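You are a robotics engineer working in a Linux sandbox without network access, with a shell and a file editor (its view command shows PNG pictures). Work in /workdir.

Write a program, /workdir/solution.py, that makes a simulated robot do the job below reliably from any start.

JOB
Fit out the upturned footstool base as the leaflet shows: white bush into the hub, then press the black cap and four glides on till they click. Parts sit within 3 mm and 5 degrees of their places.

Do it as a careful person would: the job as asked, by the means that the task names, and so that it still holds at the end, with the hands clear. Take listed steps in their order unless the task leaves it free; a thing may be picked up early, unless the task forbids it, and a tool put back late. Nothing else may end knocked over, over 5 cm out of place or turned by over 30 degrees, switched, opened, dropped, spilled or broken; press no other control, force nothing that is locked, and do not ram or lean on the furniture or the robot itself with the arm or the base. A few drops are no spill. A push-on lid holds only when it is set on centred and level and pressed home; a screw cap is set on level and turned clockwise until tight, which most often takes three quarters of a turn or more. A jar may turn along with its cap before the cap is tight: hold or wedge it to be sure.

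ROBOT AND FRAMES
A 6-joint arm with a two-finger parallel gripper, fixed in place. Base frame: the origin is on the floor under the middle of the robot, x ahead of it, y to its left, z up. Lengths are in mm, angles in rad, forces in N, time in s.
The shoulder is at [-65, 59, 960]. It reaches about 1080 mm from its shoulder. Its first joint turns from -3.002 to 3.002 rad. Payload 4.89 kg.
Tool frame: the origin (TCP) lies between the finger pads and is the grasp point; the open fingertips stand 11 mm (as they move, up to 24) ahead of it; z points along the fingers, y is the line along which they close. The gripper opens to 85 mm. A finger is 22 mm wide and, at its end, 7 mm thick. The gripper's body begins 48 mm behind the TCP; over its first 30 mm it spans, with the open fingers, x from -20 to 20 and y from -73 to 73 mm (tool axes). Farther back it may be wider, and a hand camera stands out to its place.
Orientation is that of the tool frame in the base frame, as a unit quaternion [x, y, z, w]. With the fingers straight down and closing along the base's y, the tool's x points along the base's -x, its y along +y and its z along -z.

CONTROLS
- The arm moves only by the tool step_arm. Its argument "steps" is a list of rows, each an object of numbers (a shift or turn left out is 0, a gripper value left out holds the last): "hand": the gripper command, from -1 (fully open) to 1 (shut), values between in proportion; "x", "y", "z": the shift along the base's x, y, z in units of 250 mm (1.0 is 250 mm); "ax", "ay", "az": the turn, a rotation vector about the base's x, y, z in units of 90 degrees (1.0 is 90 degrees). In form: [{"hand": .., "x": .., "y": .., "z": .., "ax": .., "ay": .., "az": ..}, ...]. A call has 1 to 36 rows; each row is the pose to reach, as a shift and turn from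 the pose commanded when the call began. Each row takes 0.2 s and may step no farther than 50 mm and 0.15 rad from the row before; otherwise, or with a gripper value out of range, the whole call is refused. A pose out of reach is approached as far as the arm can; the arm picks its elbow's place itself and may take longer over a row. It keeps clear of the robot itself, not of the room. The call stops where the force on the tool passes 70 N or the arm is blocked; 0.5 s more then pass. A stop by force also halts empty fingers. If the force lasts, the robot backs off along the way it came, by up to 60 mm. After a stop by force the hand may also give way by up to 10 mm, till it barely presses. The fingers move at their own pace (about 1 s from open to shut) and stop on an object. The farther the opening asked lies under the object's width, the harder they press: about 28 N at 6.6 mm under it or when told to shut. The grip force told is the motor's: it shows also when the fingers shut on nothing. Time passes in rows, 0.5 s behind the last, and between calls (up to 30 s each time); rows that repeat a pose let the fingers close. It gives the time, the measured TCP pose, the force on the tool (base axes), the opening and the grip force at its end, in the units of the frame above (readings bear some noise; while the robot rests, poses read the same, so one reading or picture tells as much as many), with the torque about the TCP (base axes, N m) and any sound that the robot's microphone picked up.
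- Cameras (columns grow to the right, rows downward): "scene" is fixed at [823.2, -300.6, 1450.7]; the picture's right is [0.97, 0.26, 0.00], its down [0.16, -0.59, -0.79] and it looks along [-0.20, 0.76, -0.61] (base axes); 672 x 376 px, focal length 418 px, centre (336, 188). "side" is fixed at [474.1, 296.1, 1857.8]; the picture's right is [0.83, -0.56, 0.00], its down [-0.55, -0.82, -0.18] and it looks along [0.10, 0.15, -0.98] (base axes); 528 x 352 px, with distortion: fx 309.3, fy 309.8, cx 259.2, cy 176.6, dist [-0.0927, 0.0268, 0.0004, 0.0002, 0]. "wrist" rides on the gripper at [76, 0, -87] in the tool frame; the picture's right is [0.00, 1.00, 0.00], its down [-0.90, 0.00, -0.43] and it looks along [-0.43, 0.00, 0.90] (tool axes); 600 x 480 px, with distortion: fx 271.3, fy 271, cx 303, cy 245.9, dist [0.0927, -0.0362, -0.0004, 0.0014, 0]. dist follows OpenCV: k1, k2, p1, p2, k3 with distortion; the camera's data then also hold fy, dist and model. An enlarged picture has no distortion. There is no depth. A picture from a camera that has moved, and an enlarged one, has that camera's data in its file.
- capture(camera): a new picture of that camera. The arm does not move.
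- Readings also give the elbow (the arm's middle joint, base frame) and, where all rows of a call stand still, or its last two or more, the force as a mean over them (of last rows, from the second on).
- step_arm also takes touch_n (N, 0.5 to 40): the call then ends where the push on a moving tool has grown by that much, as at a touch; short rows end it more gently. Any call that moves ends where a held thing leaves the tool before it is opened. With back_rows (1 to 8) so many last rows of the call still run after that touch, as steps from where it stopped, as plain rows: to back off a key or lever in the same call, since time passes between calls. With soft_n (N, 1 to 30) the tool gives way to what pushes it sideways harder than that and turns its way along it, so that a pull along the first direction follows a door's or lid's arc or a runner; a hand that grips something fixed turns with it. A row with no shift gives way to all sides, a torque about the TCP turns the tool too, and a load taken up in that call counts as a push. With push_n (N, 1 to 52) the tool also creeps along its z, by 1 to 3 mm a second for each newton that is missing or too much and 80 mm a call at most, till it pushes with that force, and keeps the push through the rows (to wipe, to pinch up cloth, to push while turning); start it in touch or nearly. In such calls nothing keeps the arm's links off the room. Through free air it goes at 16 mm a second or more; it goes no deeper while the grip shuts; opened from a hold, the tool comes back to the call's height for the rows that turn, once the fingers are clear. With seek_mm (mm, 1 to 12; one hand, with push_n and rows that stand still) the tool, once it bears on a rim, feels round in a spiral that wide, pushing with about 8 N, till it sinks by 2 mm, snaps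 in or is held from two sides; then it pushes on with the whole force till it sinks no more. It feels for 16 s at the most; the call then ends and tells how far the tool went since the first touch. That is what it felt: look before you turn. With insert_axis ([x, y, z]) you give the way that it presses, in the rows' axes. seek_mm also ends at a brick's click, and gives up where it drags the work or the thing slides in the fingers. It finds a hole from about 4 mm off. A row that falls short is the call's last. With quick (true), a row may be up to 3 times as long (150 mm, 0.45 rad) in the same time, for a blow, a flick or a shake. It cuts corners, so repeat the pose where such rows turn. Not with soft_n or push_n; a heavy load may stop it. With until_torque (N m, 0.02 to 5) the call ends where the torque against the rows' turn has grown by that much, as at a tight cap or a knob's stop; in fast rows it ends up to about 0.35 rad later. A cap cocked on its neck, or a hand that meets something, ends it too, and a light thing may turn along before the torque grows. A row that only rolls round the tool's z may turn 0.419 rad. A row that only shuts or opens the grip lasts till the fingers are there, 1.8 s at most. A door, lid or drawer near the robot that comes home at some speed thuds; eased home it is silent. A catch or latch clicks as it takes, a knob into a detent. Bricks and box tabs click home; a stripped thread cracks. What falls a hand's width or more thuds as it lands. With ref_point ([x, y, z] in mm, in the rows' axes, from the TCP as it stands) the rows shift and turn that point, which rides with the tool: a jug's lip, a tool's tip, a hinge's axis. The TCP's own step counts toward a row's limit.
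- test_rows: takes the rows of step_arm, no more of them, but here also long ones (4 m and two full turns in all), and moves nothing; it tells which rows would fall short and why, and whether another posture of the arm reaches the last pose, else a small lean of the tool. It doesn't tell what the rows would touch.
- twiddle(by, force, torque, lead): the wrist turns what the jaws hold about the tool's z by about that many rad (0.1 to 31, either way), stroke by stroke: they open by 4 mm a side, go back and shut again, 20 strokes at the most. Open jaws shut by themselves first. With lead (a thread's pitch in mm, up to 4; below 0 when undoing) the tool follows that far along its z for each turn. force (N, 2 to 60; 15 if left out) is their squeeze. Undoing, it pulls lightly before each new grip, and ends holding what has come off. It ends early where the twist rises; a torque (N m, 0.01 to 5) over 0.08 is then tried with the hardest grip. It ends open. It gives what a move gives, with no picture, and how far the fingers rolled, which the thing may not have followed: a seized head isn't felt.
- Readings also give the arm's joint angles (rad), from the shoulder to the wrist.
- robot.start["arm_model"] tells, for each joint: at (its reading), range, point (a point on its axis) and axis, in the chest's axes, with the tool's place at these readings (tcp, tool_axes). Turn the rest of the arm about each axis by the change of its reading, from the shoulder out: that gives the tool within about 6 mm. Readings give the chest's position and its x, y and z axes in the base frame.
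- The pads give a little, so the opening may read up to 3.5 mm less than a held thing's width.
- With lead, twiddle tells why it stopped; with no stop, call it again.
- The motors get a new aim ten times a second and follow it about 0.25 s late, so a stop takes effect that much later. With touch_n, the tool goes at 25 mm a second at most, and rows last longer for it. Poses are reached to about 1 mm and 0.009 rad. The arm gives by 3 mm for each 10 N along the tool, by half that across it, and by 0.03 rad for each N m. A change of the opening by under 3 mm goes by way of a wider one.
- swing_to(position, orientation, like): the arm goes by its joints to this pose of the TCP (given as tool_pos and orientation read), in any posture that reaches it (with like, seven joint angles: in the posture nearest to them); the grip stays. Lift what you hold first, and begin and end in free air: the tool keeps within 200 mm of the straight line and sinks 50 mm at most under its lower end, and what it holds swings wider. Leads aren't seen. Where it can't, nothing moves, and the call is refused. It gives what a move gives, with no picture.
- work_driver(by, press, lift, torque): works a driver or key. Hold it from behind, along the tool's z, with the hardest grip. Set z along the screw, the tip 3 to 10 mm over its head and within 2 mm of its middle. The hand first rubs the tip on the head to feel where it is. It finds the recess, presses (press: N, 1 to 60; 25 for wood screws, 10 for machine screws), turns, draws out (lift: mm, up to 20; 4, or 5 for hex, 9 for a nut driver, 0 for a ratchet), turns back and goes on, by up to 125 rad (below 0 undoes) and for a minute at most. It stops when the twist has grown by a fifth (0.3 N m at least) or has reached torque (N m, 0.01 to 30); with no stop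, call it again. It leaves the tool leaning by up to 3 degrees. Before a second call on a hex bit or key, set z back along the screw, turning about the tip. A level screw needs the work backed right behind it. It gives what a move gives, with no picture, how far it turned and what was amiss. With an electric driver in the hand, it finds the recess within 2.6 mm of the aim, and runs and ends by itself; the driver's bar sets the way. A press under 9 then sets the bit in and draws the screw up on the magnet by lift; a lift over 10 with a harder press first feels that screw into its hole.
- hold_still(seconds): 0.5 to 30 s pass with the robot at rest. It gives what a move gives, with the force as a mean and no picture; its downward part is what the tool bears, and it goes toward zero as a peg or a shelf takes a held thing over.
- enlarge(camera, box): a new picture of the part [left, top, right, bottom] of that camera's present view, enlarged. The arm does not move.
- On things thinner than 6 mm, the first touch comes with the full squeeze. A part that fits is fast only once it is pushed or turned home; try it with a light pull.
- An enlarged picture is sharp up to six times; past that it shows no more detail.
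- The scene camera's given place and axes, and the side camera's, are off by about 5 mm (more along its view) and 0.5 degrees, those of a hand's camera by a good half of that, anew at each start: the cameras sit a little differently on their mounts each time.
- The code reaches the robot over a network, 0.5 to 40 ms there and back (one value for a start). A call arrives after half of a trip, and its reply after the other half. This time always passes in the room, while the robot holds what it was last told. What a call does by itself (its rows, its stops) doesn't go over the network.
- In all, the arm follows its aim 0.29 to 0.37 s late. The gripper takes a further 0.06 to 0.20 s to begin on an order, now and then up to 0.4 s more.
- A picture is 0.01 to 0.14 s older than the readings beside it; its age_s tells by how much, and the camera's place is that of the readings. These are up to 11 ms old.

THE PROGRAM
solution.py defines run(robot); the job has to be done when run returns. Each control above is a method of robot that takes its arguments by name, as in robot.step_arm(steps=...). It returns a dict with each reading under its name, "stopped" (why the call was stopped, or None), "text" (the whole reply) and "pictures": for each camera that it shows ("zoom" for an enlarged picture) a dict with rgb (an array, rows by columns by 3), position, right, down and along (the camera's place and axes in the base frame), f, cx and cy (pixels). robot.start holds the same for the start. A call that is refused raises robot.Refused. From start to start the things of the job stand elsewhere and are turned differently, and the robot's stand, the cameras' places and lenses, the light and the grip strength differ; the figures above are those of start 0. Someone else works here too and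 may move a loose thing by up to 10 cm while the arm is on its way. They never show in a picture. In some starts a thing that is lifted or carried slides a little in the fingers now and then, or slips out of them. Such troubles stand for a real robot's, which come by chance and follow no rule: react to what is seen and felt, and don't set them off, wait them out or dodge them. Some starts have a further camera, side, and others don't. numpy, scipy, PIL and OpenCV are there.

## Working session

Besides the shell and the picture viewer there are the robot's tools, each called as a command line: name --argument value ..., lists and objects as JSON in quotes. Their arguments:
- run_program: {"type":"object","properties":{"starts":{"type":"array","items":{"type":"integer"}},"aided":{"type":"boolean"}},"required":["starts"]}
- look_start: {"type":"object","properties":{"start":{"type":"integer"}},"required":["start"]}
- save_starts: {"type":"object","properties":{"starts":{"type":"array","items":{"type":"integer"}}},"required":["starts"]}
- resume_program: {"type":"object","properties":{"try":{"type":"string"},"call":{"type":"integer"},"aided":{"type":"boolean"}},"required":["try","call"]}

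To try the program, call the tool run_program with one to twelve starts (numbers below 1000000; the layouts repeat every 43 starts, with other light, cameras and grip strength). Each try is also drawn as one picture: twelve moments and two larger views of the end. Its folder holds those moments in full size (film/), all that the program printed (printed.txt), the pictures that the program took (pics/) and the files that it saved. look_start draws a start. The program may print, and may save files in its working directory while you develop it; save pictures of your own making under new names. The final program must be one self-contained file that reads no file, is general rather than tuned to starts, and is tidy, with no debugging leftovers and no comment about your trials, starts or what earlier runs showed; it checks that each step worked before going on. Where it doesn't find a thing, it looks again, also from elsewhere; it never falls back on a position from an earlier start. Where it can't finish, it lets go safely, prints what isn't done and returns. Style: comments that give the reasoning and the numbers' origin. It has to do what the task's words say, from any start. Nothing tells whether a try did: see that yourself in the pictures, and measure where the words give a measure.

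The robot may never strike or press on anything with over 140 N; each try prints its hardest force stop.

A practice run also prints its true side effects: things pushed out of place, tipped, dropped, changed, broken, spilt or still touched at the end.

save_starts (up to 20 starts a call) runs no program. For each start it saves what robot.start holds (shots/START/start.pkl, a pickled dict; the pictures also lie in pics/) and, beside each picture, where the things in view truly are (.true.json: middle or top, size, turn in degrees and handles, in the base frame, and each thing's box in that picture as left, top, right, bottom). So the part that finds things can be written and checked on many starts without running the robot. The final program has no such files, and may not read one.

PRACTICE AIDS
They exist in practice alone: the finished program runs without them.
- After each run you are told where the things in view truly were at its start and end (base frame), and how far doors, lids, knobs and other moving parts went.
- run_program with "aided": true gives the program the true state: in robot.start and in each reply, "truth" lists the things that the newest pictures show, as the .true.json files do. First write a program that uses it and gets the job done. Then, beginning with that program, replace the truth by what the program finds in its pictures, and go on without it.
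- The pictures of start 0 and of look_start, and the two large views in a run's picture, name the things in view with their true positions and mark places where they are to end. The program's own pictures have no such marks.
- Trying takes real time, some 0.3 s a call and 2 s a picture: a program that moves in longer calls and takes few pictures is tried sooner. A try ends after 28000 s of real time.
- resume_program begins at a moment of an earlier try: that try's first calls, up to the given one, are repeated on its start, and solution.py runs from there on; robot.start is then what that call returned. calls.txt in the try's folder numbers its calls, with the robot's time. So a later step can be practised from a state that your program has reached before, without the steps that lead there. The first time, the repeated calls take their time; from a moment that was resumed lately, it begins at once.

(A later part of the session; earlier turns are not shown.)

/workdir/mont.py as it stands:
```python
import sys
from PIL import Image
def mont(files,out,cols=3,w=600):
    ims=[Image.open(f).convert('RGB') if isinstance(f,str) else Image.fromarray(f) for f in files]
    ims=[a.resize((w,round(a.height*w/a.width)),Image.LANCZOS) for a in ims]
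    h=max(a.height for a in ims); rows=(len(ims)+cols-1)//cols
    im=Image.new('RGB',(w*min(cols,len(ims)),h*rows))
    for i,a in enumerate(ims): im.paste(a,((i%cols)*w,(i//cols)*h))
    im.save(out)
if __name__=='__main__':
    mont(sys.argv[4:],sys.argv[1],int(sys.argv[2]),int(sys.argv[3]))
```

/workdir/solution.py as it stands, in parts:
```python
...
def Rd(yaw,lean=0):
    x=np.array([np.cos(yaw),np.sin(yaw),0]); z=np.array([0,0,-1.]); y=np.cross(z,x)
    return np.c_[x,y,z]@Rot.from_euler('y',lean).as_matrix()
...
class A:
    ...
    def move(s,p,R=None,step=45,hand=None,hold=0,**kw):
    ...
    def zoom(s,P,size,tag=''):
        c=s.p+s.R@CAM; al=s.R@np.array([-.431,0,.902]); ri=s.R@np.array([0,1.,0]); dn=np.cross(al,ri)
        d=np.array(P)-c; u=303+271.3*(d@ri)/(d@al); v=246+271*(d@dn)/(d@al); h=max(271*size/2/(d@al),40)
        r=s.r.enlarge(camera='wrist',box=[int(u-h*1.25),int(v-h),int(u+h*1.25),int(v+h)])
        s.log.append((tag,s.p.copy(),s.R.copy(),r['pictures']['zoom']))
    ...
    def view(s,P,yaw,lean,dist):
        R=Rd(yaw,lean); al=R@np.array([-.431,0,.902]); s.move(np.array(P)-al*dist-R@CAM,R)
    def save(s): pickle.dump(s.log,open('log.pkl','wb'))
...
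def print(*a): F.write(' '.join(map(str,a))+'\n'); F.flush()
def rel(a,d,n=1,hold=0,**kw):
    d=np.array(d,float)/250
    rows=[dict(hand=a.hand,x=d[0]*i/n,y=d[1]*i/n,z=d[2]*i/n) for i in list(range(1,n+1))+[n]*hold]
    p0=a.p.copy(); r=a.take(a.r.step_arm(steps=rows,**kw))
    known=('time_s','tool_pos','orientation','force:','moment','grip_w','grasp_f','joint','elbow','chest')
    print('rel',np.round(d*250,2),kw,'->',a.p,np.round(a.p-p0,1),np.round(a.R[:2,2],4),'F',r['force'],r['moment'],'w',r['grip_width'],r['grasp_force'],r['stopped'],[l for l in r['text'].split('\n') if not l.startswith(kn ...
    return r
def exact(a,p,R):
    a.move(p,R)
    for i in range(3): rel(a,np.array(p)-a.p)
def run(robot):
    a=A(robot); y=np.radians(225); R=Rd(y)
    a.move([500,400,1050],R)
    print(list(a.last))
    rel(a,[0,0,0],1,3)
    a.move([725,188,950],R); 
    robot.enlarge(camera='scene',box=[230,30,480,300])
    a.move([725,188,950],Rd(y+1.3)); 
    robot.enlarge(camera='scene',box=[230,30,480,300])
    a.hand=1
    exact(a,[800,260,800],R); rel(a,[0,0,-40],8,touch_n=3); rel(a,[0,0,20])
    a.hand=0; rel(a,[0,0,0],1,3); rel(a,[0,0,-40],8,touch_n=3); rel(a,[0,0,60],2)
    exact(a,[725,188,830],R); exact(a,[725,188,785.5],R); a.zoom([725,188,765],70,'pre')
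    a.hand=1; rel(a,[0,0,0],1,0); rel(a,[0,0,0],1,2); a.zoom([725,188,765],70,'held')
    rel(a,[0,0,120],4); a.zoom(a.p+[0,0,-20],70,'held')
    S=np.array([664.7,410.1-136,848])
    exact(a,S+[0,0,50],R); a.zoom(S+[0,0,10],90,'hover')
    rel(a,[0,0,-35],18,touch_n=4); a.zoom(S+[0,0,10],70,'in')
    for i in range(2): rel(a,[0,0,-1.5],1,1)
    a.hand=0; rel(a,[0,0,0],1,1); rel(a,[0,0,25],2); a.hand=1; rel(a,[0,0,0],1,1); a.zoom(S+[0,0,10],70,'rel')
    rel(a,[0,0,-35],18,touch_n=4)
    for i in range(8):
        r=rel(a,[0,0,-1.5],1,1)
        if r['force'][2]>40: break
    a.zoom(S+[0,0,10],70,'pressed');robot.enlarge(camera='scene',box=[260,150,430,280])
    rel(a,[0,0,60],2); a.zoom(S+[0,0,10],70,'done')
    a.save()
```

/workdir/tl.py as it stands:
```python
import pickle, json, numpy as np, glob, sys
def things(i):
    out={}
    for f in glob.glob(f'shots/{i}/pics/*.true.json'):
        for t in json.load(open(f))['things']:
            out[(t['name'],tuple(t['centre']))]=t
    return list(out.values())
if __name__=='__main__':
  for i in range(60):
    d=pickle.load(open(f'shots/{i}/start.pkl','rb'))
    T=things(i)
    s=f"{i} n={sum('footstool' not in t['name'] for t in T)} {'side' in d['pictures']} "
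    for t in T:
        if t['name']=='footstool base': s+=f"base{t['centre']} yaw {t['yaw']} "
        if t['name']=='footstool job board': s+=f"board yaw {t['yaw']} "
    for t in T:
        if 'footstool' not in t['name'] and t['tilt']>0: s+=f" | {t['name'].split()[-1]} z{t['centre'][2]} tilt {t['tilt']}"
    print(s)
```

```bash
cd /workdir; cut -c1-260 runs/006_start0/dbg.txt; python3 mont.py pics/a.png 4 450 runs/006_start0/pics/*zoom.png
```

```text
move [ 500  400 1050] err [-1.7 -1.6 -0.8] rot [-0.0011 -0.0026  0.0005] F [0.1, -0.3, -0.4] w 85.3 None []
['stopped', 'text', 'time_s', 'tool_pos', 'orientation', 'force', 'moment', 'grip_width', 'grasp_force', 'joint angles', 'elbow', "joints allow a turn about the tool's z of", 'chest position', 'chest axes', 'truth', 'pictures']
rel [0. 0. 0.] {} -> [ 498.   398.6 1049.4] [-0.3  0.2  0.2] [ 0.0026 -0.0011] F [0.9, -0.6, 0.1] [0.01, -0.02, 0.0] w 85.3 0.1 None ['mean force: [-0.15, 0.15, -0.02]']
move [725 188 950] err [ 3.   3.7 -0.4] rot [0.     0.     0.0005] F [-0.2, 0.8, 0.1] w 85.3 None []
move [725 188 950] err [-0.5 -1.9  1.1] rot [ 0.0027  0.0007 -0.0027] F [0.6, -0.5, 0.4] w 85.3 None []
move [800 260 800] err [-1.1  1.  -2. ] rot [0.0022 0.0052 0.0005] F [-0.2, 0.8, -0.3] w 0.1 None []
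rel [ 1.1 -1.   2. ] {} -> [799.6 259.3 800.6] [ 0.7 -1.7  2.6] [-0.0034  0.0029] F [0.3, 0.3, 0.0] [-0.03, -0.03, -0.01] w 0.1 21.0 None []
rel [ 0.4  0.7 -0.6] {} -> [800.2 260.6 800.5] [ 0.6  1.3 -0.1] [-0.0052  0.0022] F [0.6, 0.3, 0.0] [0.03, -0.01, -0.02] w 0.1 20.7 None []
rel [-0.2 -0.6 -0.5] {} -> [800.7 259.7 800.6] [ 0.5 -0.9  0.1] [-0.0052  0.0022] F [0.8, 0.6, 0.1] [-0.03, -0.02, -0.01] w 0.1 21.5 None []
rel [  0.   0. -40.] {'touch_n': 3} -> [801.2 259.4 782. ] [  0.5  -0.3 -18.6] [-0.0052  0.0022] F [0.2, -0.5, 0.4] [-0.01, -0.02, 0.01] w 0.1 20.8 stopped in row 6: the force on the tool changed by as much as was asked; the commanded pose now lies on the row'
rel [ 0.  0. 20.] {} -> [801.8 258.6 801.8] [ 0.6 -0.8 19.8] [-0.0034  0.0029] F [0.4, 1.1, 0.1] [0.01, 0.01, 0.0] w 0.1 21.2 None []
rel [0. 0. 0.] {} -> [801.  258.5 801.7] [-0.8 -0.1 -0.1] [-0.0034  0.0029] F [0.2, 0.1, 0.0] [0.03, -0.03, 0.02] w 42.9 0.1 None ['mean force: [-0.05, -0.18, -0.05]']
rel [  0.   0. -40.] {'touch_n': 3} -> [801.7 257.9 789.3] [  0.7  -0.6 -12.4] [-0.0034  0.0029] F [-0.3, -3.0, 0.6] [0.06, 0.0, 0.02] w 42.9 0.0 stopped in row 5: the force on the tool changed by as much as was asked; the commanded pose now lies on the row's 
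rel [ 0.  0. 60.] {} -> [801.  259.5 849. ] [-0.7  1.6 59.7] [-0.0034  0.0029] F [-0.2, -0.4, 0.2] [-0.03, 0.0, 0.0] w 42.8 0.0 None []
move [725 188 830] err [-2.5 -1.8 -0.1] rot [-0.0022 -0.0052  0.0005] F [-1.2, -0.6, -0.2] w 42.8 None []
rel [2.5 1.8 0.1] {} -> [725.4 188.5 829.5] [ 2.9  2.3 -0.4] [-0.0003 -0.0045] F [1.0, 0.0, -0.1] [0.0, -0.02, 0.0] w 42.8 0.1 None []
rel [-0.4 -0.5  0.5] {} -> [726.4 188.8 829.4] [ 1.   0.3 -0.1] [ 0.0015 -0.0037] F [0.1, -0.3, 0.2] [-0.01, 0.0, -0.01] w 42.8 0.0 None []
rel [-1.4 -0.8  0.6] {} -> [725.4 188.4 830.8] [-1.  -0.4  1.4] [ 0.0015 -0.0037] F [-0.8, -0.1, 0.1] [0.04, 0.05, 0.02] w 42.8 0.0 None []
move [725.  188.  785.5] err [-0.4  0.3  1. ] rot [0.0029 0.0034 0.0005] F [-0.2, 1.1, 0.7] w 42.8 None []
rel [ 0.4 -0.3 -1. ] {} -> [724.9 187.  785.5] [ 0.3 -1.3 -1. ] [-0.0034  0.0029] F [0.3, -0.1, -0.5] [-0.02, -0.05, 0.02] w 42.8 0.0 None []
rel [0.1 1.  0. ] {} -> [725.6 188.5 785.6] [0.7 1.5 0.1] [-0.0034  0.0029] F [-0.1, 0.3, 0.0] [0.01, 0.02, -0.01] w 42.8 0.1 None []
rel [-0.6 -0.5 -0.1] {} -> [724.7 187.2 785.5] [-0.9 -1.3 -0.1] [-0.0034  0.0029] F [0.7, 0.5, -0.6] [0.0, 0.0, -0.04] w 42.8 0.0 None []
rel [0. 0. 0.] {} -> [724.7 187.2 785.5] [0. 0. 0.] [-0.0034  0.0029] F [-0.1, 1.5, -0.2] [-0.01, -0.01, 0.0] w 24.8 27.4 None ['mean force: [0.02, 0.02, -0.1]']
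rel [0. 0. 0.] {} -> [724.7 187.2 785.5] [0. 0. 0.] [-0.0034  0.0029] F [-0.6, 0.9, -1.4] [0.03, -0.02, 0.02] w 24.8 28.0 None ['mean force: [-0.15, -0.06, 0.0]']
rel [  0.   0. 120.] {} -> [724.4 185.  906. ] [ -0.3  -2.2 120.5] [-0.0034  0.0029] F [0.5, -0.6, -0.5] [0.02, 0.06, -0.02] w 24.8 27.5 None []
move [664.7 274.1 898. ] err [ 1.   1.7 -1. ] rot [-0.0026  0.0011  0.0023] F [0.1, -0.6, 0.5] w 24.8 None []
rel [-1.  -1.7  1. ] {} -> [665.1 274.5 897.9] [-0.6 -1.3  0.9] [-0.0029 -0.0034] F [-0.2, 0.0, -0.7] [0.03, 0.03, 0.0] w 24.8 27.7 None []
rel [-0.4 -0.4  0.1] {} -> [664.3 274.1 898. ] [-0.8 -0.4  0.1] [-0.0029 -0.0034] F [-0.2, -0.1, 0.1] [-0.01, 0.0, -0.04] w 24.8 27.9 None []
rel [0.4 0.  0. ] {} -> [664.3 274.1 898. ] [0. 0. 0.] [-0.0029 -0.0034] F [0.1, 0.7, 0.2] [0.02, 0.02, -0.03] w 24.8 28.3 None []
rel [  0.   0. -35.] {'touch_n': 4} -> [664.2 273.7 880.2] [ -0.1  -0.4 -17.8] [-0.0022 -0.0052] F [-0.8, -0.9, 1.0] [-0.06, 0.0, 0.01] w 24.8 27.6 stopped in row 12: the force on the tool changed by as much as was asked; the commanded pose now lies on the row
rel [ 0.   0.  -1.5] {} -> [664.6 274.1 880.5] [0.4 0.4 0.3] [-0.004 -0.006] F [-2.1, -3.3, 2.1] [-0.09, 0.08, 0.0] w 24.8 28.1 None []
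rel [ 0.   0.  -1.5] {} -> [664.4 273.9 880. ] [-0.2 -0.2 -0.5] [-0.0014 -0.0071] F [-1.1, -3.8, 5.5] [-0.1, 0.06, 0.03] w 24.8 27.7 None []
rel [0. 0. 0.] {} -> [664.3 273.7 880.1] [-0.1 -0.2  0.1] [-0.0032 -0.0078] F [-1.0, -0.6, 0.3] [0.0, 0.01, 0.0] w 42.4 0.0 None ['mean force: [-0.08, -0.15, 0.04]']
rel [ 0.  0. 25.] {} -> [665.  275.1 902.3] [ 0.7  1.4 22.2] [-0.0006 -0.0089] F [-0.1, 0.2, -0.1] [0.01, 0.03, 0.01] w 42.4 0.1 None []
rel [0. 0. 0.] {} -> [665.1 275.1 902.2] [ 0.1  0.  -0.1] [-0.0037 -0.0015] F [-0.4, 0.1, -0.4] [0.0, 0.03, 0.02] w 0.1 21.9 None ['mean force: [0.07, 0.3, 0.2]']
rel [  0.   0. -35.] {'touch_n': 4} -> [664.3 274.3 882.6] [ -0.8  -0.8 -19.6] [-0.0037 -0.0015] F [-0.1, -0.8, 0.5] [-0.02, 0.02, -0.02] w 0.1 22.0 stopped in row 12: the force on the tool changed by as much as was asked; the commanded pose now lies on the ro
rel [ 0.   0.  -1.5] {} -> [664.6 274.3 882.5] [ 0.3  0.  -0.1] [-0.0045  0.0003] F [-3.1, -0.3, 5.9] [0.0, 0.06, -0.01] w 0.1 17.6 None []
rel [ 0.   0.  -1.5] {} -> [664.7 274.3 882.5] [0.1 0.  0. ] [-0.0018 -0.0008] F [-0.9, -0.2, 6.9] [0.0, 0.03, -0.01] w 0.1 17.8 None []
rel [ 0.   0.  -1.5] {} -> [664.7 274.3 882.5] [0. 0. 0.] [-0.0018 -0.0008] F [-2.7, -0.6, 9.2] [0.0, 0.04, 0.0] w 0.1 18.4 None []
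rel [ 0.   0.  -1.5] {} -> [664.8 274.3 882.5] [0.1 0.  0. ] [-0.0018 -0.0008] F [-1.9, -0.5, 11.5] [-0.01, 0.02, -0.03] w 0.1 17.8 None []
rel [ 0.   0.  -1.5] {} -> [664.8 274.5 882.4] [ 0.   0.2 -0.1] [-0.0018 -0.0008] F [-3.2, -0.7, 15.0] [-0.02, 0.11, 0.0] w 0.1 18.1 None []
rel [ 0.   0.  -1.5] {} -> [664.9 274.6 882.4] [0.1 0.1 0. ] [-0.0018 -0.0008] F [-3.0, -1.3, 17.3] [-0.04, 0.06, -0.02] w 0.1 18.0 None []
rel [ 0.   0.  -1.5] {} -> [665.  274.7 882.4] [0.1 0.1 0. ] [ 0.0023 -0.0055] F [-4.1, -3.5, 22.1] [-0.14, 0.13, -0.05] w 0.1 17.8 None []
rel [ 0.   0.  -1.5] {} -> [665.1 274.8 882.3] [ 0.1  0.1 -0.1] [ 0.006 -0.004] F [-2.7, -2.9, 24.8] [-0.07, 0.13, 0.01] w 0.1 18.0 None []
rel [ 0.  0. 60.] {} -> [665.  275.9 931. ] [-0.1  1.1 48.7] [ 0.0008 -0.0018] F [0.1, -0.9, 0.0] [-0.01, 0.02, -0.01] w 0.1 22.1 None []
```

View /workdir/pics/a.png

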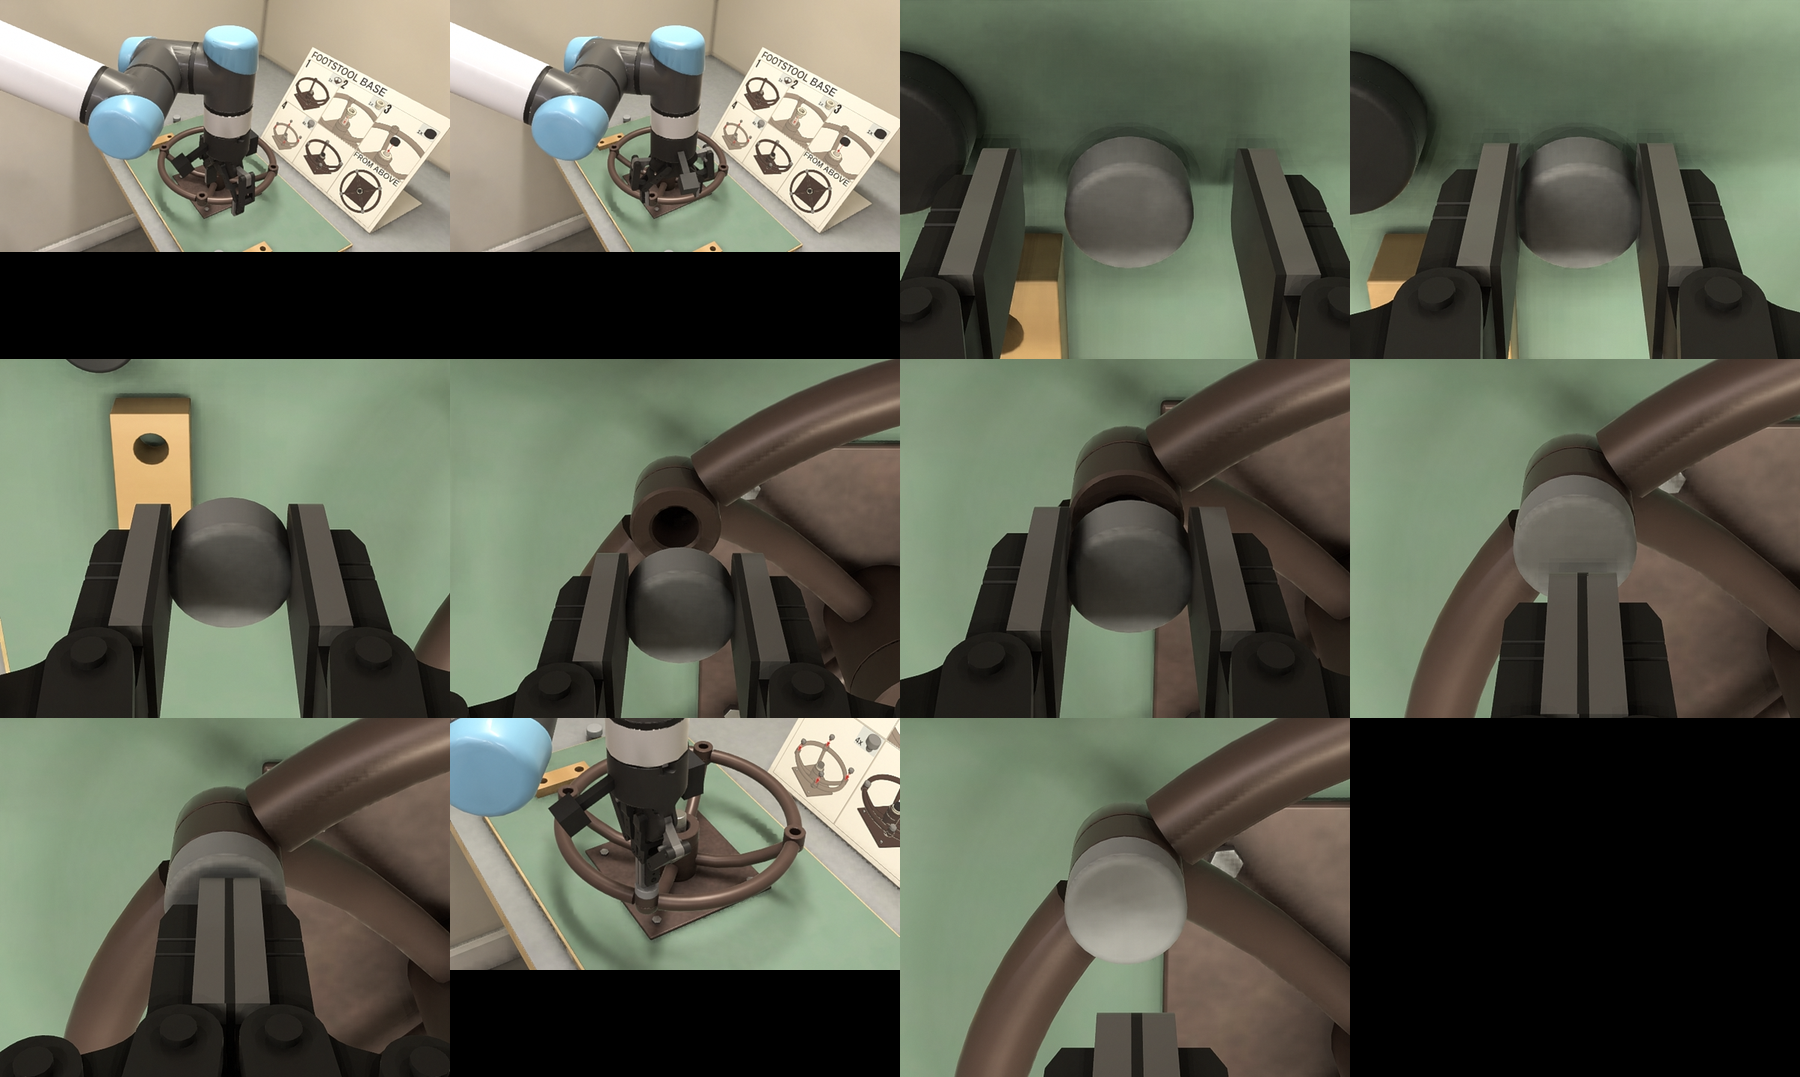

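```bash
cd /workdir; grep -n -i -E "click|sound|heard" runs/006_start0/dbg.txt | cut -c1-600; grep "stopped in" runs/006_start0/dbg.txt | tail -1 | cut -c150-900; cat runs/006_start0/calls.txt | tail -22 | tr '\n' ';'
```

```text
36:rel [  0.   0. -35.] {'touch_n': 4} -> [664.3 274.3 882.6] [ -0.8  -0.8 -19.6] [-0.0037 -0.0015] F [-0.1, -0.8, 0.5] [-0.02, 0.02, -0.02] w 0.1 22.0 stopped in row 12: the force on the tool changed by as much as was asked; the commanded pose now lies on the row's line, as far along as the tool got ['heard: snap', "stopped in row 12: the force on the tool changed by as much as was asked; the commanded pose now lies on the row's line, as far along as the tool got"]
stopped in row 12: the force on the tool changed by as much as was asked; the commanded pose now lies on the row's line, as far along as the tool got ['heard: snap', "stopped in row 12: the force on the tool changed by as much as was asked; the commanded pose now lies on the row's line, as far along as the tool got"]
34 36.8 s enlarge;35 39.7 s step_arm;36 39.7 s enlarge;37 40.8 s step_arm;38 41.8 s step_arm;39 43.7 s step_arm;40 44.7 s step_arm;41 46.5 s step_arm;42 46.6 s enlarge;43 49.6 s step_arm;44 50.6 s step_arm;45 51.7 s step_arm;46 52.7 s step_arm;47 53.8 s step_arm;48 54.8 s step_arm;49 55.8 s step_arm;50 56.9 s step_arm;51 57.9 s step_arm;52 57.9 s enlarge;53 57.9 s enlarge;54 59.0 s step_arm;55 59.0 s enlarge;
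```

```bash
cd /workdir; python3 - <<'E'
s=open('solution.py').read()
s=s[:s.index('def run(')].replace("r['stopped'],[l for","str(r['stopped'])[:18],[l[:30] for")
s+='''
def run(robot):
    a=A(robot); y=np.radians(225); R=Rd(y); H=np.array([664.7,410.1,826.5])
    a.hand=-0.35
    a.move([398,572,900],R); exact(a,[398,572,790],R)
    a.hand=1; rel(a,[0,0,0],1,0); rel(a,[0,0,120],4); a.zoom(a.p+[0,0,-20],70,'held')
    a.move(H+[0,0,100],R); exact(a,H+[0,0,65],R); a.zoom(H+[0,0,20],90,'hover')
    rel(a,[0,0,-45],22,touch_n=4); a.zoom(H+[0,0,10],70,'in')
    for i in range(3): rel(a,[0,0,-2],1,1)
    rel(a,[0,0,5]); a.hand=-0.3; rel(a,[0,0,0],1,1); rel(a,[0,0,90],2); a.zoom(H+[0,0,10],70,'rel')
    a.hand=-.1
    a.move([752,147,920],R);a.move([752,147,830],Rd(y)); exact(a,[752,147,777],R)
    a.hand=1; rel(a,[0,0,0],1,0); rel(a,[0,0,130],4); a.zoom(a.p+[0,0,-20],70,'held')
    a.move([600,100,1150],Rd(np.radians(115),-1.5)); a.move([700,-50,1250],Rd(np.radians(115),-1.9));
    p=robot.start['pictures']['scene']; d=a.p+20*a.R[:,2]-p['position']; u=p['cx']+p['f']*(d@p['right'])/(d@p['along']); v=p['cy']+p['f']*(d@p['down'])/(d@p['along'])
    robot.enlarge(camera='scene',box=[int(u-90),int(v-50),int(u+90),int(v+50)])
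    a.move([600,100,1150],Rd(np.radians(150),-1.))
    a.move(H+[0,0,150],R); exact(a,H+[0,0,60],R); a.zoom(H+[0,0,20],90,'hover')
    rel(a,[0,0,-45],22,touch_n=4); a.zoom(H+[0,0,10],70,'in')
    for i in range(2): rel(a,[0,0,-1.5],1,1)
    a.hand=-.1; rel(a,[0,0,0],1,1); rel(a,[0,0,30],2); a.hand=1; rel(a,[0,0,0],1,1); a.zoom(H+[0,0,10],70,'rel')
    rel(a,[0,0,-35],18,touch_n=3)
    for i in range(8):
        r=rel(a,[0,0,-2],1,1)
    a.hand=-1
    rel(a,[0,0,60],2); a.zoom(H+[0,0,10],70,'done')
    for dy in (0,1.3,-1.3): a.view(H+[0,0,15],y+dy,-.4,220);a.zoom(H+[0,0,10],70,'done')
    a.save()
'''
open('solution.py','w').write(s)
E
```

```text
(no output)
```

run_program --starts '[0]' --aided true

```text
start 0: the program ran to its end; ended at 82 s after 67 calls; force stops 0; side effects: none; picture: runs/007_start0/film.png
truly, at the start (base frame, mm): white hub bush middle [398.0, 572.0, 763.0], turned -116.0 degrees; black post cap middle [752.0, 147.0, 758.0], turned -68.0 degrees; grey foot glide middle [471.0, 670.0, 751.0], turned 3.0 degrees; grey foot glide middle [573.0, 689.0, 762.0], turned -68.0 degrees; grey foot glide middle [725.0, 188.0, 762.0], turned 122.0 degrees; grey foot glide middle [683.0, 141.0, 751.0], turned -3.0 degrees
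truly, at the end (base frame, mm): white hub bush middle [665.0, 411.0, 822.0], turned -117.0 degrees; black post cap middle [665.0, 410.0, 841.0], turned -64.0 degrees; grey foot glide middle [471.0, 670.0, 751.0], turned 3.0 degrees; grey foot glide middle [573.0, 689.0, 762.0], turned -68.0 degrees; grey foot glide middle [719.0, 206.0, 764.0], turned -142.0 degrees; grey foot glide middle [683.0, 141.0, 751.0], turned -3.0 degrees; footstool base middle [665.0, 410.0, 799.0], turned -45.0 degrees; footstool job board middle [665.0, 410.0, 753.0], turned -45.0 degrees; footstool leaflet middle [959.0, 574.0, 873.0], turned -44.0 degrees
```

```bash
cd /workdir; grep -E "touch_n|-2\.\]|-1\.5\]|heard" runs/007_start0/dbg.txt | cut -c1-260; python3 mont.py pics/a.png 5 360 runs/007_start0/pics/*zoom.png
```

```text
rel [  0.   0. -45.] {'touch_n': 4} -> [664.7 410.6 849.1] [ -0.8   1.1 -43. ] [-0.004 -0.006] F [0.7, -0.2, -0.7] [0.02, -0.01, -0.02] w 39.2 27.4 stopped in row 22: ['stopped in row 22: the force o']
rel [ 0.  0. -2.] {} -> [664.7 410.6 849. ] [ 0.   0.  -0.1] [-0.0022 -0.0052] F [0.1, -0.9, 3.0] [0.04, 0.02, 0.02] w 39.2 27.4 None []
rel [ 0.  0. -2.] {} -> [664.8 410.6 848.9] [ 0.1  0.  -0.1] [-0.0037 -0.0015] F [-1.4, -1.0, 7.4] [0.11, 0.06, 0.04] w 39.2 27.2 None []
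rel [ 0.  0. -2.] {} -> [664.9 410.7 848.7] [ 0.1  0.1 -0.2] [-0.0029 -0.0034] F [-6.0, -1.7, 12.4] [0.05, 0.12, 0.0] w 39.2 27.3 None []
rel [  0.   0. -45.] {'touch_n': 4} -> [664.8 410.7 865.1] [  1.    0.  -21.5] [0.0003 0.0045] F [1.2, -2.7, -1.7] [-0.07, -0.02, 0.02] w 31.6 27.7 stopped in row 13: ['stopped in row 13: the force o']
rel [ 0.   0.  -1.5] {} -> [663.9 411.2 865.8] [-0.9  0.5  0.7] [0.0022 0.0052] F [1.8, -2.0, 1.1] [-0.04, -0.04, -0.01] w 31.6 27.8 None []
rel [ 0.   0.  -1.5] {} -> [664.2 411.3 865.5] [ 0.3  0.1 -0.3] [0.0029 0.0034] F [1.6, -3.0, 3.3] [-0.13, -0.04, 0.03] w 31.6 27.5 None []
rel [  0.   0. -35.] {'touch_n': 3} -> [663.4 411.8 873.2] [  0.4   0.2 -20.8] [-0.0045  0.0003] F [0.0, -0.1, 0.9] [-0.01, 0.03, -0.02] w 0.0 19.9 stopped in row 13: ['stopped in row 13: the force o']
rel [ 0.  0. -2.] {} -> [663.4 411.8 873. ] [ 0.   0.  -0.2] [-0.0045  0.0003] F [-0.4, -0.8, 4.5] [-0.01, 0.0, 0.02] w 0.0 17.9 None []
rel [ 0.  0. -2.] {} -> [663.7 411.6 872.9] [ 0.3 -0.2 -0.1] [-0.0034  0.0029] F [-1.9, 0.8, 6.9] [0.01, 0.0, -0.01] w 0.0 17.8 None []
rel [ 0.  0. -2.] {} -> [663.5 411.7 872.2] [-0.2  0.1 -0.7] [-0.0045  0.0003] F [-2.7, -1.0, 11.3] [0.02, 0.03, 0.0] w 0.0 17.5 None ['heard: snap']
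rel [ 0.  0. -2.] {} -> [663.6 411.7 872.2] [0.1 0.  0. ] [-0.0034  0.0029] F [-3.0, -1.2, 15.5] [-0.03, 0.07, -0.01] w 0.0 18.3 None []
rel [ 0.  0. -2.] {} -> [663.6 411.7 872.1] [ 0.   0.  -0.1] [-0.0008  0.0018] F [-3.7, -0.8, 19.0] [-0.06, 0.11, 0.0] w 0.0 18.3 None []
rel [ 0.  0. -2.] {} -> [663.7 411.8 872.1] [0.1 0.1 0. ] [-0.0008  0.0018] F [-4.0, -2.4, 22.4] [-0.08, 0.13, -0.03] w 0.0 17.9 None []
rel [ 0.  0. -2.] {} -> [663.7 411.7 872.1] [ 0.  -0.1  0. ] [0.0029 0.0034] F [-2.4, -2.2, 26.3] [-0.07, 0.11, 0.01] w 0.0 18.4 None []
rel [ 0.  0. -2.] {} -> [663.8 411.7 872.1] [0.1 0.  0. ] [0.0029 0.0034] F [-4.3, -2.0, 29.8] [-0.09, 0.12, -0.01] w 0.0 18.0 None []
```

View /workdir/pics/a.png

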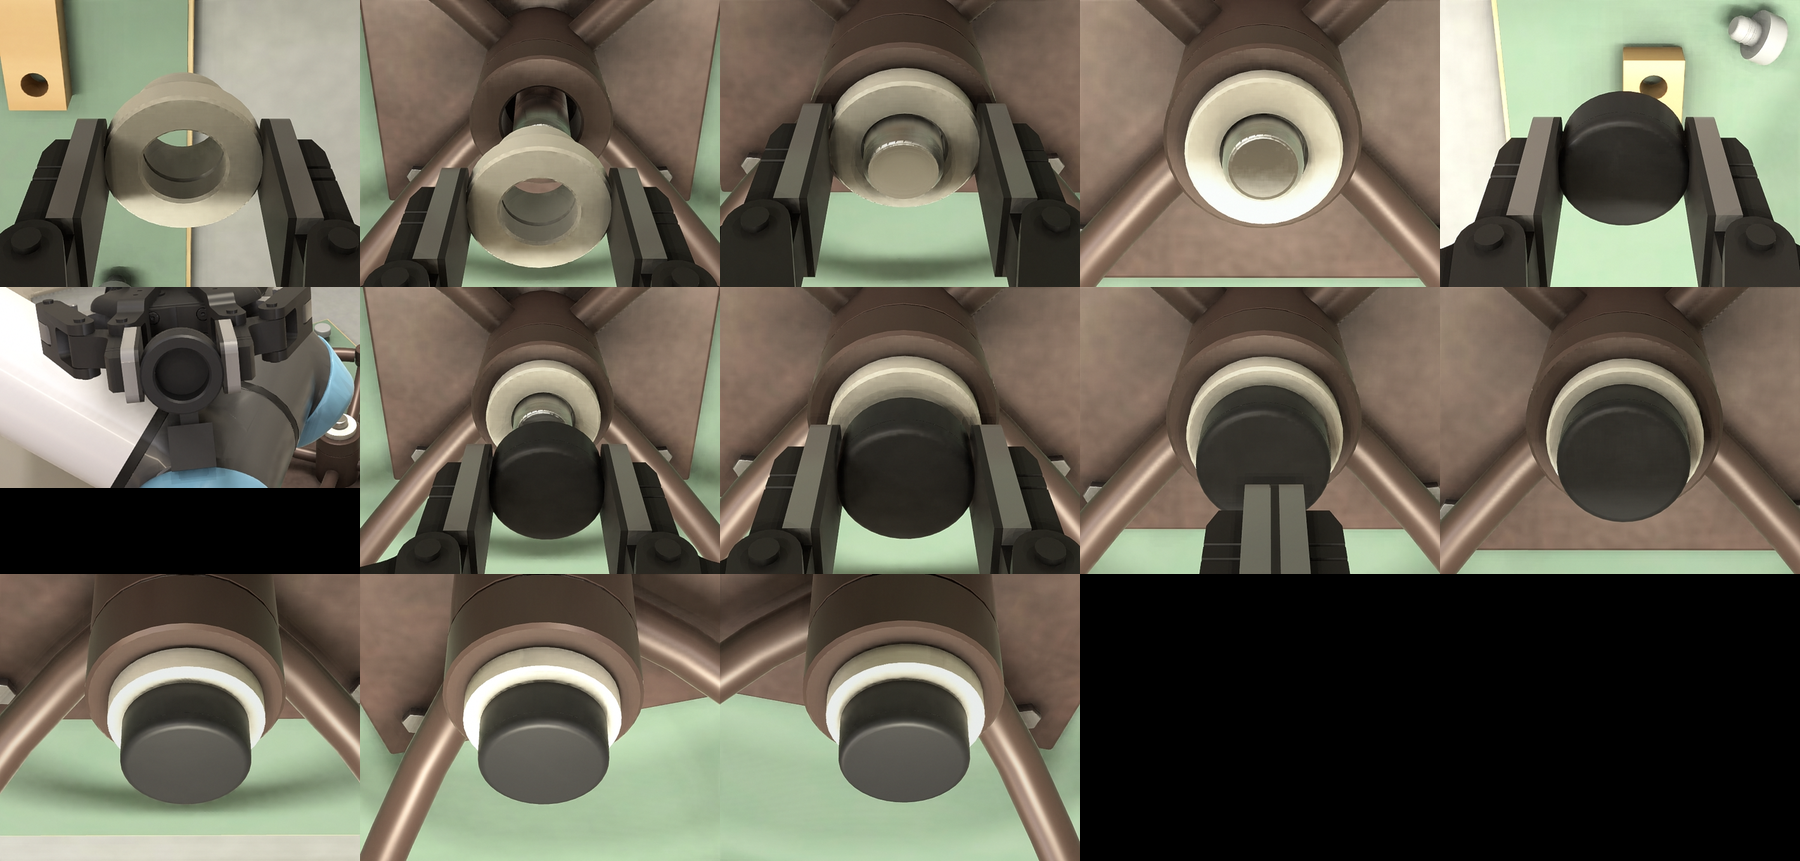

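```bash
cd /workdir
python3 - <<'E'
import pickle, numpy as np
from scipy.spatial.transform import Rotation as Rot
from tl import things
M=[];UV=[]
for i in range(60):
    d=pickle.load(open(f'shots/{i}/start.pkl','rb')); p=d['pictures']['wrist']; R=Rot.from_quat(d['orientation']).as_matrix()
    M.append(np.r_[R.T@(p['position']-d['tool_pos']),R.T@p['along'],p['f'],p['cx'],p['cy'],p['dist'][:2]])
    T=things(i); b=[t for t in T if t['name']=='footstool base']
    if b:
        y=np.radians(b[0]['yaw']); A=np.array([[np.cos(y),np.sin(y)],[-np.sin(y),np.cos(y)]])
        UV+=[A@(np.array(t['centre'])-b[0]['centre'])[:2] for t in T if 'footstool' not in t['name']]
    for t in T:
        if 'leaflet' in t['name']: print(i,t)
M=np.array(M); np.set_printoptions(suppress=True,precision=3); print(M.mean(0),M.std(0))
UV=np.array(UV); print(abs(UV[:,0]).min(),abs(UV[:,0]).max(),UV[:,1].min(),UV[:,1].max(), np.sort(np.linalg.norm(UV,axis=1))[:8])
m=d['arm_model']; P=np.array(m['point']); a=np.array(m['axis'])
def perp(v,a): return v-a*(v@a)
print(np.linalg.norm(perp(P[3]-P[1],a[1])),np.linalg.norm(perp(P[4]-P[3],a[1])),(P[5]-P[0])@a[1],(P[6]-P[5])@a[5],(m['tcp']-P[5])@a[6])
E
```

```text
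[ 76.304  -0.054 -86.455  -0.43   -0.      0.903 271.3   303.    245.9
   0.093  -0.036] [0.389 0.322 0.188 0.001 0.001 0.    0.    0.    0.    0.    0.   ]
137.17871555019022 379.00923471598946 -192.33304448274092 167.58430714121178 [178.354 178.664 181.207 182.571 189.932 190.118 195.433 197.385]
424.949389906151 392.0571503406819 134.03307999999998 -100.05388000000004 242.00000000000003
```

```bash
cd /workdir; cat > dev/p1_core.py <<'E'
"""Fit out the upturned footstool base: bush into the hub, cap onto the post, four glides into the ring.

Every part and every seat is a solid of revolution with crisp rims, so all of them are found the same way: the
outline of a known profile is matched to the edges in enlarged pictures of the wrist camera. The base serves as the
target that calibrates that camera. A part that does not stand upright is turned in steps, by gripping it with the
hand leaning one way and setting it down with the hand leaning the other way.

Lengths are in mm and angles in rad. Sizes of the parts and the base were measured in calibrated pictures; those of
the hand come from the robot's description.
"""
from collections import namedtuple

import cv2
import numpy as np
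from scipy import fft, ndimage
from scipy.spatial.transform import Rotation

UP = np.array([0.0, 0.0, 1.0])


class Trouble(Exception):
    """A step did not work out, and the job cannot go on from here."""


def unit(v):
    v = np.asarray(v, float)
    return v / np.maximum(np.linalg.norm(v, axis=-1, keepdims=True), 1e-9)


def turn(rotvec):
    return Rotation.from_rotvec(rotvec).as_matrix()


def angle_between(a, b):
    return np.arccos(np.clip(np.sum(unit(a) * unit(b), axis=-1), -1, 1))


def heading(azimuth):
    return np.array([np.cos(azimuth), np.sin(azimuth), 0.0])


def leaning(tilt, azimuth):
    """The unit vector that leans from straight up by tilt, toward azimuth."""
    return UP * np.cos(tilt) + heading(azimuth) * np.sin(tilt)


def frame_about(axis):
    """A rotation matrix whose third column is axis."""
    side = unit(np.cross([0.0, 1.0, 0.0] if abs(axis[1]) < 0.9 else [1.0, 0.0, 0.0], axis))
    return np.column_stack([side, np.cross(axis, side), axis])


def attitude(camera_side, pointing=-UP):
    """The tool's axes when the fingers point along pointing and the camera (tool x) is toward camera_side."""
    y = unit(np.cross(pointing, camera_side))
    return np.column_stack([np.cross(y, pointing), y, pointing])


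# ------------------------------------------------------------------------------------------------------------ the arm

CAMERA_AT = np.array([76.3, 0.0, -86.5])                     # the wrist camera in the tool frame
CAMERA_AXES = np.array([[0, 1, 0], [-0.9026, 0, -0.4305], [-0.4305, 0, 0.9026]])    # its right, down and along
FULL_OPENING = 85.0
PAD_HALF_WIDTH = 11.0


def fingertip(opening):
    """How far the fingertips stand ahead of the TCP: each rides on a 57 mm link, from 24 (shut) to 11 (open)."""
    return 24.0 - 57.0 + np.sqrt(57.0 ** 2 - (opening / 2 - 5.0) ** 2)


def finger_boxes(opening):
    """The pads, their backings, the links and the palm, as (lowest corner, highest corner) in the tool frame."""
    y, z = opening / 2, fingertip(opening)
    one_side = [((-11, y, z - 38), (11, y + 7, z)), ((-9, y + 7, z - 38), (9, y + 15, z - 5)),
                ((-15, y, z - 55), (15, y + 24, z - 34)), ((-20, 0, -78), (20, max(y + 31, 63), z - 62))]
    boxes = np.array(one_side, float)
    return np.concatenate([boxes, np.sort(boxes * [1, -1, 1], axis=1)])


class Arm:
    """Moves the tool along checked straight lines and keeps track of the pose that is commanded."""

    ROW_SHIFT, ROW_TURN = 40.0, 0.13      # a little under what a row may step (50 mm, 0.15 rad)

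    def __init__(self, robot):
        self.robot = robot
        self.opening = FULL_OPENING       # the opening that is asked for
        self._read(robot.start)
        self.aim_p, self.aim_R = self.p, self.R
        model = robot.start["arm_model"]
        at, axes = np.array(model["point"]), np.array(model["axis"])
        self.root = at[0] + robot.start["chest position"]
        self.offset = (at[5] - at[0]) @ axes[1]                    # of the wrist, sideways from the arm's plane
        self.wrist_link = abs((at[6] - at[5]) @ axes[5])
        self.hand_length = (model["tcp"] - at[5]) @ axes[6]
        self.upper_arm, self.forearm = (np.linalg.norm(np.cross(at[b] - at[a], axes[1])) for a, b in ((1, 3), (3, 4)))
        self.roll_limit = model["range"][6][1] - 0.12

    def _read(self, reply):
        self.reply = reply
        self.p = np.array(reply["tool_pos"], float)
        self.R = Rotation.from_quat(reply["orientation"]).as_matrix()
        self.width = reply["grip_width"]
        self.force = np.array(reply.get("mean force", reply["force"]), float)

    def _wrist(self, p, pointing):
        """The wrist's centre, the shoulder's axis and the direction of the link that ends at the wrist's centre."""
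        centre = p - self.hand_length * pointing
        out = centre - self.root
        swing = np.arctan2(out[1], out[0]) - np.arcsin(min(1.0, self.offset / np.hypot(out[0], out[1])))
        across = heading(swing + np.pi / 2)
        return centre, across, unit(np.cross(pointing, across))

    def roll(self, p, R):
        """The last joint's angle in this pose; it is 0 with the camera toward the robot."""
        link = self._wrist(p, R[:, 2])[2]
        return np.arctan2(link @ R[:, 1], -link @ R[:, 0])

    def rolled(self, p, pointing, roll):
        return attitude(turn(pointing * roll) @ -self._wrist(p, pointing)[2], pointing)

    def slack(self, p, R):
        """How much farther the arm could stretch in this pose."""
        centre, across, link = self._wrist(p, R[:, 2])
        return self.upper_arm + self.forearm - np.linalg.norm(
            centre - self.wrist_link * link - self.offset * across - self.root)

    def reaches(self, p, R):
        """Whether the pose can be taken with the elbow still bent and the last joint off its stops."""
        return 10 < self.slack(p, R) < 520 and abs(self.roll(p, R)) < self.roll_limit

    def link_balls(self, p, R):
        """Balls (x, y, z, radius) around the wrist's housings and the lower half of the forearm."""
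        centre, across, link = self._wrist(p, R[:, 2])
        knuckle = centre - self.wrist_link * link
        end = knuckle - self.offset * across
        span = min(np.linalg.norm(end - self.root), self.upper_arm + self.forearm - 1)
        bend = np.arccos((span ** 2 + self.forearm ** 2 - self.upper_arm ** 2) / (2 * span * self.forearm))
        back = turn(across * bend) @ unit(self.root - end)
        spots = [centre - 20 * R[:, 2], centre + 45 * R[:, 2], (centre + knuckle) / 2, knuckle - 15 * link,
                 (knuckle + end) / 2, end - 15 * across, end + 70 * back, end + 140 * back, end + 210 * back]
        return np.column_stack([spots, [62, 50, 50, 62, 50, 62, 48, 48, 48]])

    def line(self, p, R, start=None, shift=ROW_SHIFT):
        """The poses on the straight way to (p, R). The last joint turns evenly, so it never crosses its stop."""
        p0, R0 = start or (self.aim_p, self.aim_R)
        roll0, roll1 = self.roll(p0, R0), self.roll(p, R)
        count = max(1, int(np.ceil(np.linalg.norm(p - p0) / shift)))
        while True:
            poses = [(p0, R0)]
            for t in np.arange(1, count + 1) / count:
                at = p0 + t * (p - p0)
                poses.append((at, self.rolled(at, unit(R0[:, 2] + t * (R[:, 2] - R0[:, 2])), roll0 + t * (roll1 - roll0))))
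            steepest = max(Rotation.from_matrix(b[1] @ a[1].T).magnitude() for a, b in zip(poses, poses[1:]))
            if steepest <= self.ROW_TURN:
                return poses[1:]
            count = max(count + 1, int(count * steepest / self.ROW_TURN))

    def _step(self, poses, **options):
        """One call of step_arm. Returns whether it ran to its end."""
        rows = []
        for p, R in poses:
            shift = (p - self.aim_p) / 250
            spin = Rotation.from_matrix(R @ self.aim_R.T).as_rotvec() / (np.pi / 2)
            values = [1 - 2 * self.opening / FULL_OPENING, *shift, *spin]
            rows.append(dict(zip(("hand", "x", "y", "z", "ax", "ay", "az"), map(float, values))))
        self._read(self.robot.step_arm(steps=rows, **options))
        if self.reply["stopped"] is None and not {"push_n", "soft_n"} & set(options):
            self.aim_p, self.aim_R = poses[-1]
            return True
        # A stopped or yielding call leaves the command where the tool is.
        self.aim_p = self.p
        self.aim_R = min((R for _, R in poses), key=lambda R: np.linalg.norm(R - self.R))
        if np.linalg.norm(self.aim_R - self.R) > 0.03:
            self.aim_R = self.R
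        return self.reply["stopped"] is None

    def follow(self, poses, **options):
        """Runs through the poses, 20 rows a call so that no call turns by 180 degrees. False if it was stopped."""
        return all(self._step(poses[i:i + 20], **options) for i in range(0, len(poses), 20))

    def move(self, p, R=None, shift=ROW_SHIFT, **options):
        return self.follow(self.line(np.asarray(p, float), self.aim_R if R is None else R, shift=shift), **options)

    def trim(self, p, R=None):
        """Moves to p in free air and corrects by the reading, since one move only lands within about 1 mm."""
        if not self.move(p, R):
            return False
        for _ in range(3):
            error = self.p - p
            if np.linalg.norm(error) < 0.7:
                break
            self.aim_p = self.aim_p + 0.7 * error
            self.move(p)
        return True

    def rest(self, rows=2, **options):
        return self._step([(self.aim_p, self.aim_R)] * rows, **options)

    def grip(self, opening):
        self.opening = float(np.clip(opening, 0, FULL_OPENING))
        return self.rest()
E
cat > dev/p2_view.py <<'E'


# ----------------------------------------------------------------------------------------------------------- pictures

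class View:
    """A picture with its camera's pose. A view of the wrist camera also knows where the fingers are."""

    def __init__(self, picture, tcp=None, opening=None, mount=None):
        self.rgb = picture["rgb"]
        self.size = np.array(self.rgb.shape[1::-1])
        self.smooth = cv2.GaussianBlur(self.rgb.astype(np.float32), (0, 0), 0.9)
        self.focal = np.array([picture["f"], picture.get("fy", picture["f"])], float)
        self.centre = np.array([picture["cx"], picture["cy"]], float) - 0.5     # pixel 0 spans 0 to 1
        self.dist = picture.get("dist")
        self.told_position = np.array(picture["position"], float)
        self.told_axes = unit([picture["right"], picture["down"], picture["along"]])
        self.tcp, self.opening = tcp, opening
        self.tool = self.told_axes.T @ CAMERA_AXES      # steadier than the orientation reading
        self.remount(np.zeros(6) if mount is None else mount)

    def remount(self, mount):
        """Applies the mounting error: a shift and a rotation vector, in the camera's axes."""
        self.position = self.told_position + mount[:3] @ self.told_axes
        self.axes = turn(mount[3:]).T @ self.told_axes

    def project(self, points):
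        local = (points - self.position) @ self.axes.T
        xy = local[..., :2] / np.maximum(local[..., 2:], 1.0)
        if self.dist is not None:
            r2 = np.minimum(np.sum(xy ** 2, axis=-1, keepdims=True), 2.5)
            xy = xy * (1 + self.dist[0] * r2 + self.dist[1] * r2 ** 2)
        return xy * self.focal + self.centre

    def pixels_per_mm(self, point):
        return self.focal[0] / ((point - self.position) @ self.axes[2])

    def shows(self, points):
        """Which points lie in the picture and not behind the hand."""
        uv = self.project(points)
        seen = np.all((uv > 2) & (uv < self.size - 3), axis=-1)
        if self.tcp is not None:
            eye = ((self.position - self.tcp) @ self.tool).astype(np.float32)
            ray = ((points - self.position) @ self.tool).astype(np.float32)
            ray[np.abs(ray) < 1e-6] = 1e-6
            for low, high in finger_boxes(self.opening).astype(np.float32):
                a, b = (low - 0.5 - eye) / ray, (high + 0.5 - eye) / ray
                enter, leave = np.minimum(a, b).max(axis=-1), np.maximum(a, b).min(axis=-1)
                seen &= ~((enter < leave) & (enter < 1) & (leave > 0))
        return seen

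    def colours(self, points):
        uv = self.project(points).astype(np.float32).reshape(-1, points.shape[-2], 2)
        out = cv2.remap(self.smooth, uv[..., 0], uv[..., 1], cv2.INTER_LINEAR, borderMode=cv2.BORDER_REPLICATE)
        return out.reshape(points.shape)


def level_grid(centre, half, step):
    """Points on the level plane through centre; rows run along y and columns along x."""
    ticks = np.arange(-half, half, step)
    x, y = np.meshgrid(ticks, ticks)
    return np.stack([x, y, np.zeros_like(x)], axis=-1) + np.asarray(centre, float)


class Eye:
    """The wrist camera, with its mounting error once that is known."""

    def __init__(self, arm):
        self.arm = arm
        self.mount = np.zeros(6)
        self.lens = arm.robot.start["pictures"]["wrist"]

    def whole(self):
        return self._view(self.arm.robot.capture(camera="wrist"), "wrist")

    def close(self, point, span):
        """An enlarged picture of span mm around point."""
        local = CAMERA_AXES @ ((point - self.arm.p) @ self.arm.R - CAMERA_AT)
        size = np.array(self.lens["rgb"].shape[1::-1])
        middle = local[:2] / local[2] * self.lens["f"] + [self.lens["cx"], self.lens["cy"]]
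        half = size / 2 * np.clip(self.lens["f"] * span / local[2] / size[1], 1 / 6, 1)    # sharp up to six times
        middle = np.clip(middle, half, size - half)
        box = [int(round(v)) for v in (*(middle - half), *(middle + half))]
        return self._view(self.arm.robot.enlarge(camera="wrist", box=box), "zoom")

    def _view(self, reply, key):
        return View(reply["pictures"][key], self.arm.p, self.arm.width, self.mount)
E
cat > dev/dbg.py <<'E'


import pickle as _pk, time as _tm
_LOG=[]
_F=open('dbg.txt','w')
def dbg(*a):
    _F.write(' '.join(str(np.round(x,2).tolist()) if isinstance(x,(np.ndarray,float,np.floating)) else str(x) for x in a)+'\n'); _F.flush()
_ov=Eye._view
def _nv(self,reply,key):
    v=_ov(self,reply,key); p=dict(reply['pictures'][key]); p['rgb']=cv2.imencode('.png',p['rgb'])[1]
    _pk.dump(dict(pic=p,tcp=self.arm.p,opening=self.arm.width,mount=self.mount.copy(),truth=reply.get('truth')),open('v%03d.pkl'%len(_LOG),'wb'))
    v.no=len(_LOG); _LOG.append(0); return v
Eye._view=_nv
E
cat > dev/collect.py <<'E'

def greenness(rgb):
    rgb = rgb + 8.0
    return np.log(rgb[..., 1] ** 2 / (rgb[..., 0] * rgb[..., 2])) / 2

def run(robot):
    arm=Arm(robot); eye=Eye(arm)
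    v=View(robot.start['pictures']['scene'])
    G=level_grid([0,0,750],1300,5.)
    m=(greenness(v.colours(G))>0.1)&v.shows(G)
    lab,n=ndimage.label(ndimage.binary_opening(m,iterations=2)); big=np.argmax(np.bincount(lab.ravel())[1:])+1
    c=G[ndimage.binary_opening(m,iterations=2)].mean(0); out=unit((c-arm.root)*[1,1,0])
    dbg('rough',c)
    arm.move(c-out*60+UP*420,attitude(-out)); dbg(arm.reply['joint angles'],arm.roll(arm.p,arm.R),arm.slack(arm.p,arm.R),arm.reply['stopped'])
    eye.whole()
    T=arm.robot.capture(camera='scene')['truth']
    B=[t for l in (T,arm.reply['truth'],robot.capture(camera='wrist')['truth']) for t in l if t['name'].startswith('footstool')]
    dbg(B)
    b=[t for t in B if t['name']=='footstool base'][0]; c=np.array(b['centre']); c[2]=751; u=heading(np.radians(b['yaw'])); w=np.cross(UP,u)
    for s in (-1,1):
        P=c+u*s*270
        R=attitude(-w); p=P+UP*330-w*60
        while arm.slack(p,R)<15: p=p-10*unit((p-arm.root)*[1,1,0])
        arm.move(p,R); dbg(arm.reply['joint angles'],arm.roll(arm.p,arm.R),arm.slack(arm.p,arm.R),arm.reply['stopped'])
        eye.close(P-w*95,280);eye.close(P+w*95,280)
E
cat dev/p1_core.py dev/p2_view.py dev/dbg.py dev/collect.py > solution.py
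```

```text
(no output)
```

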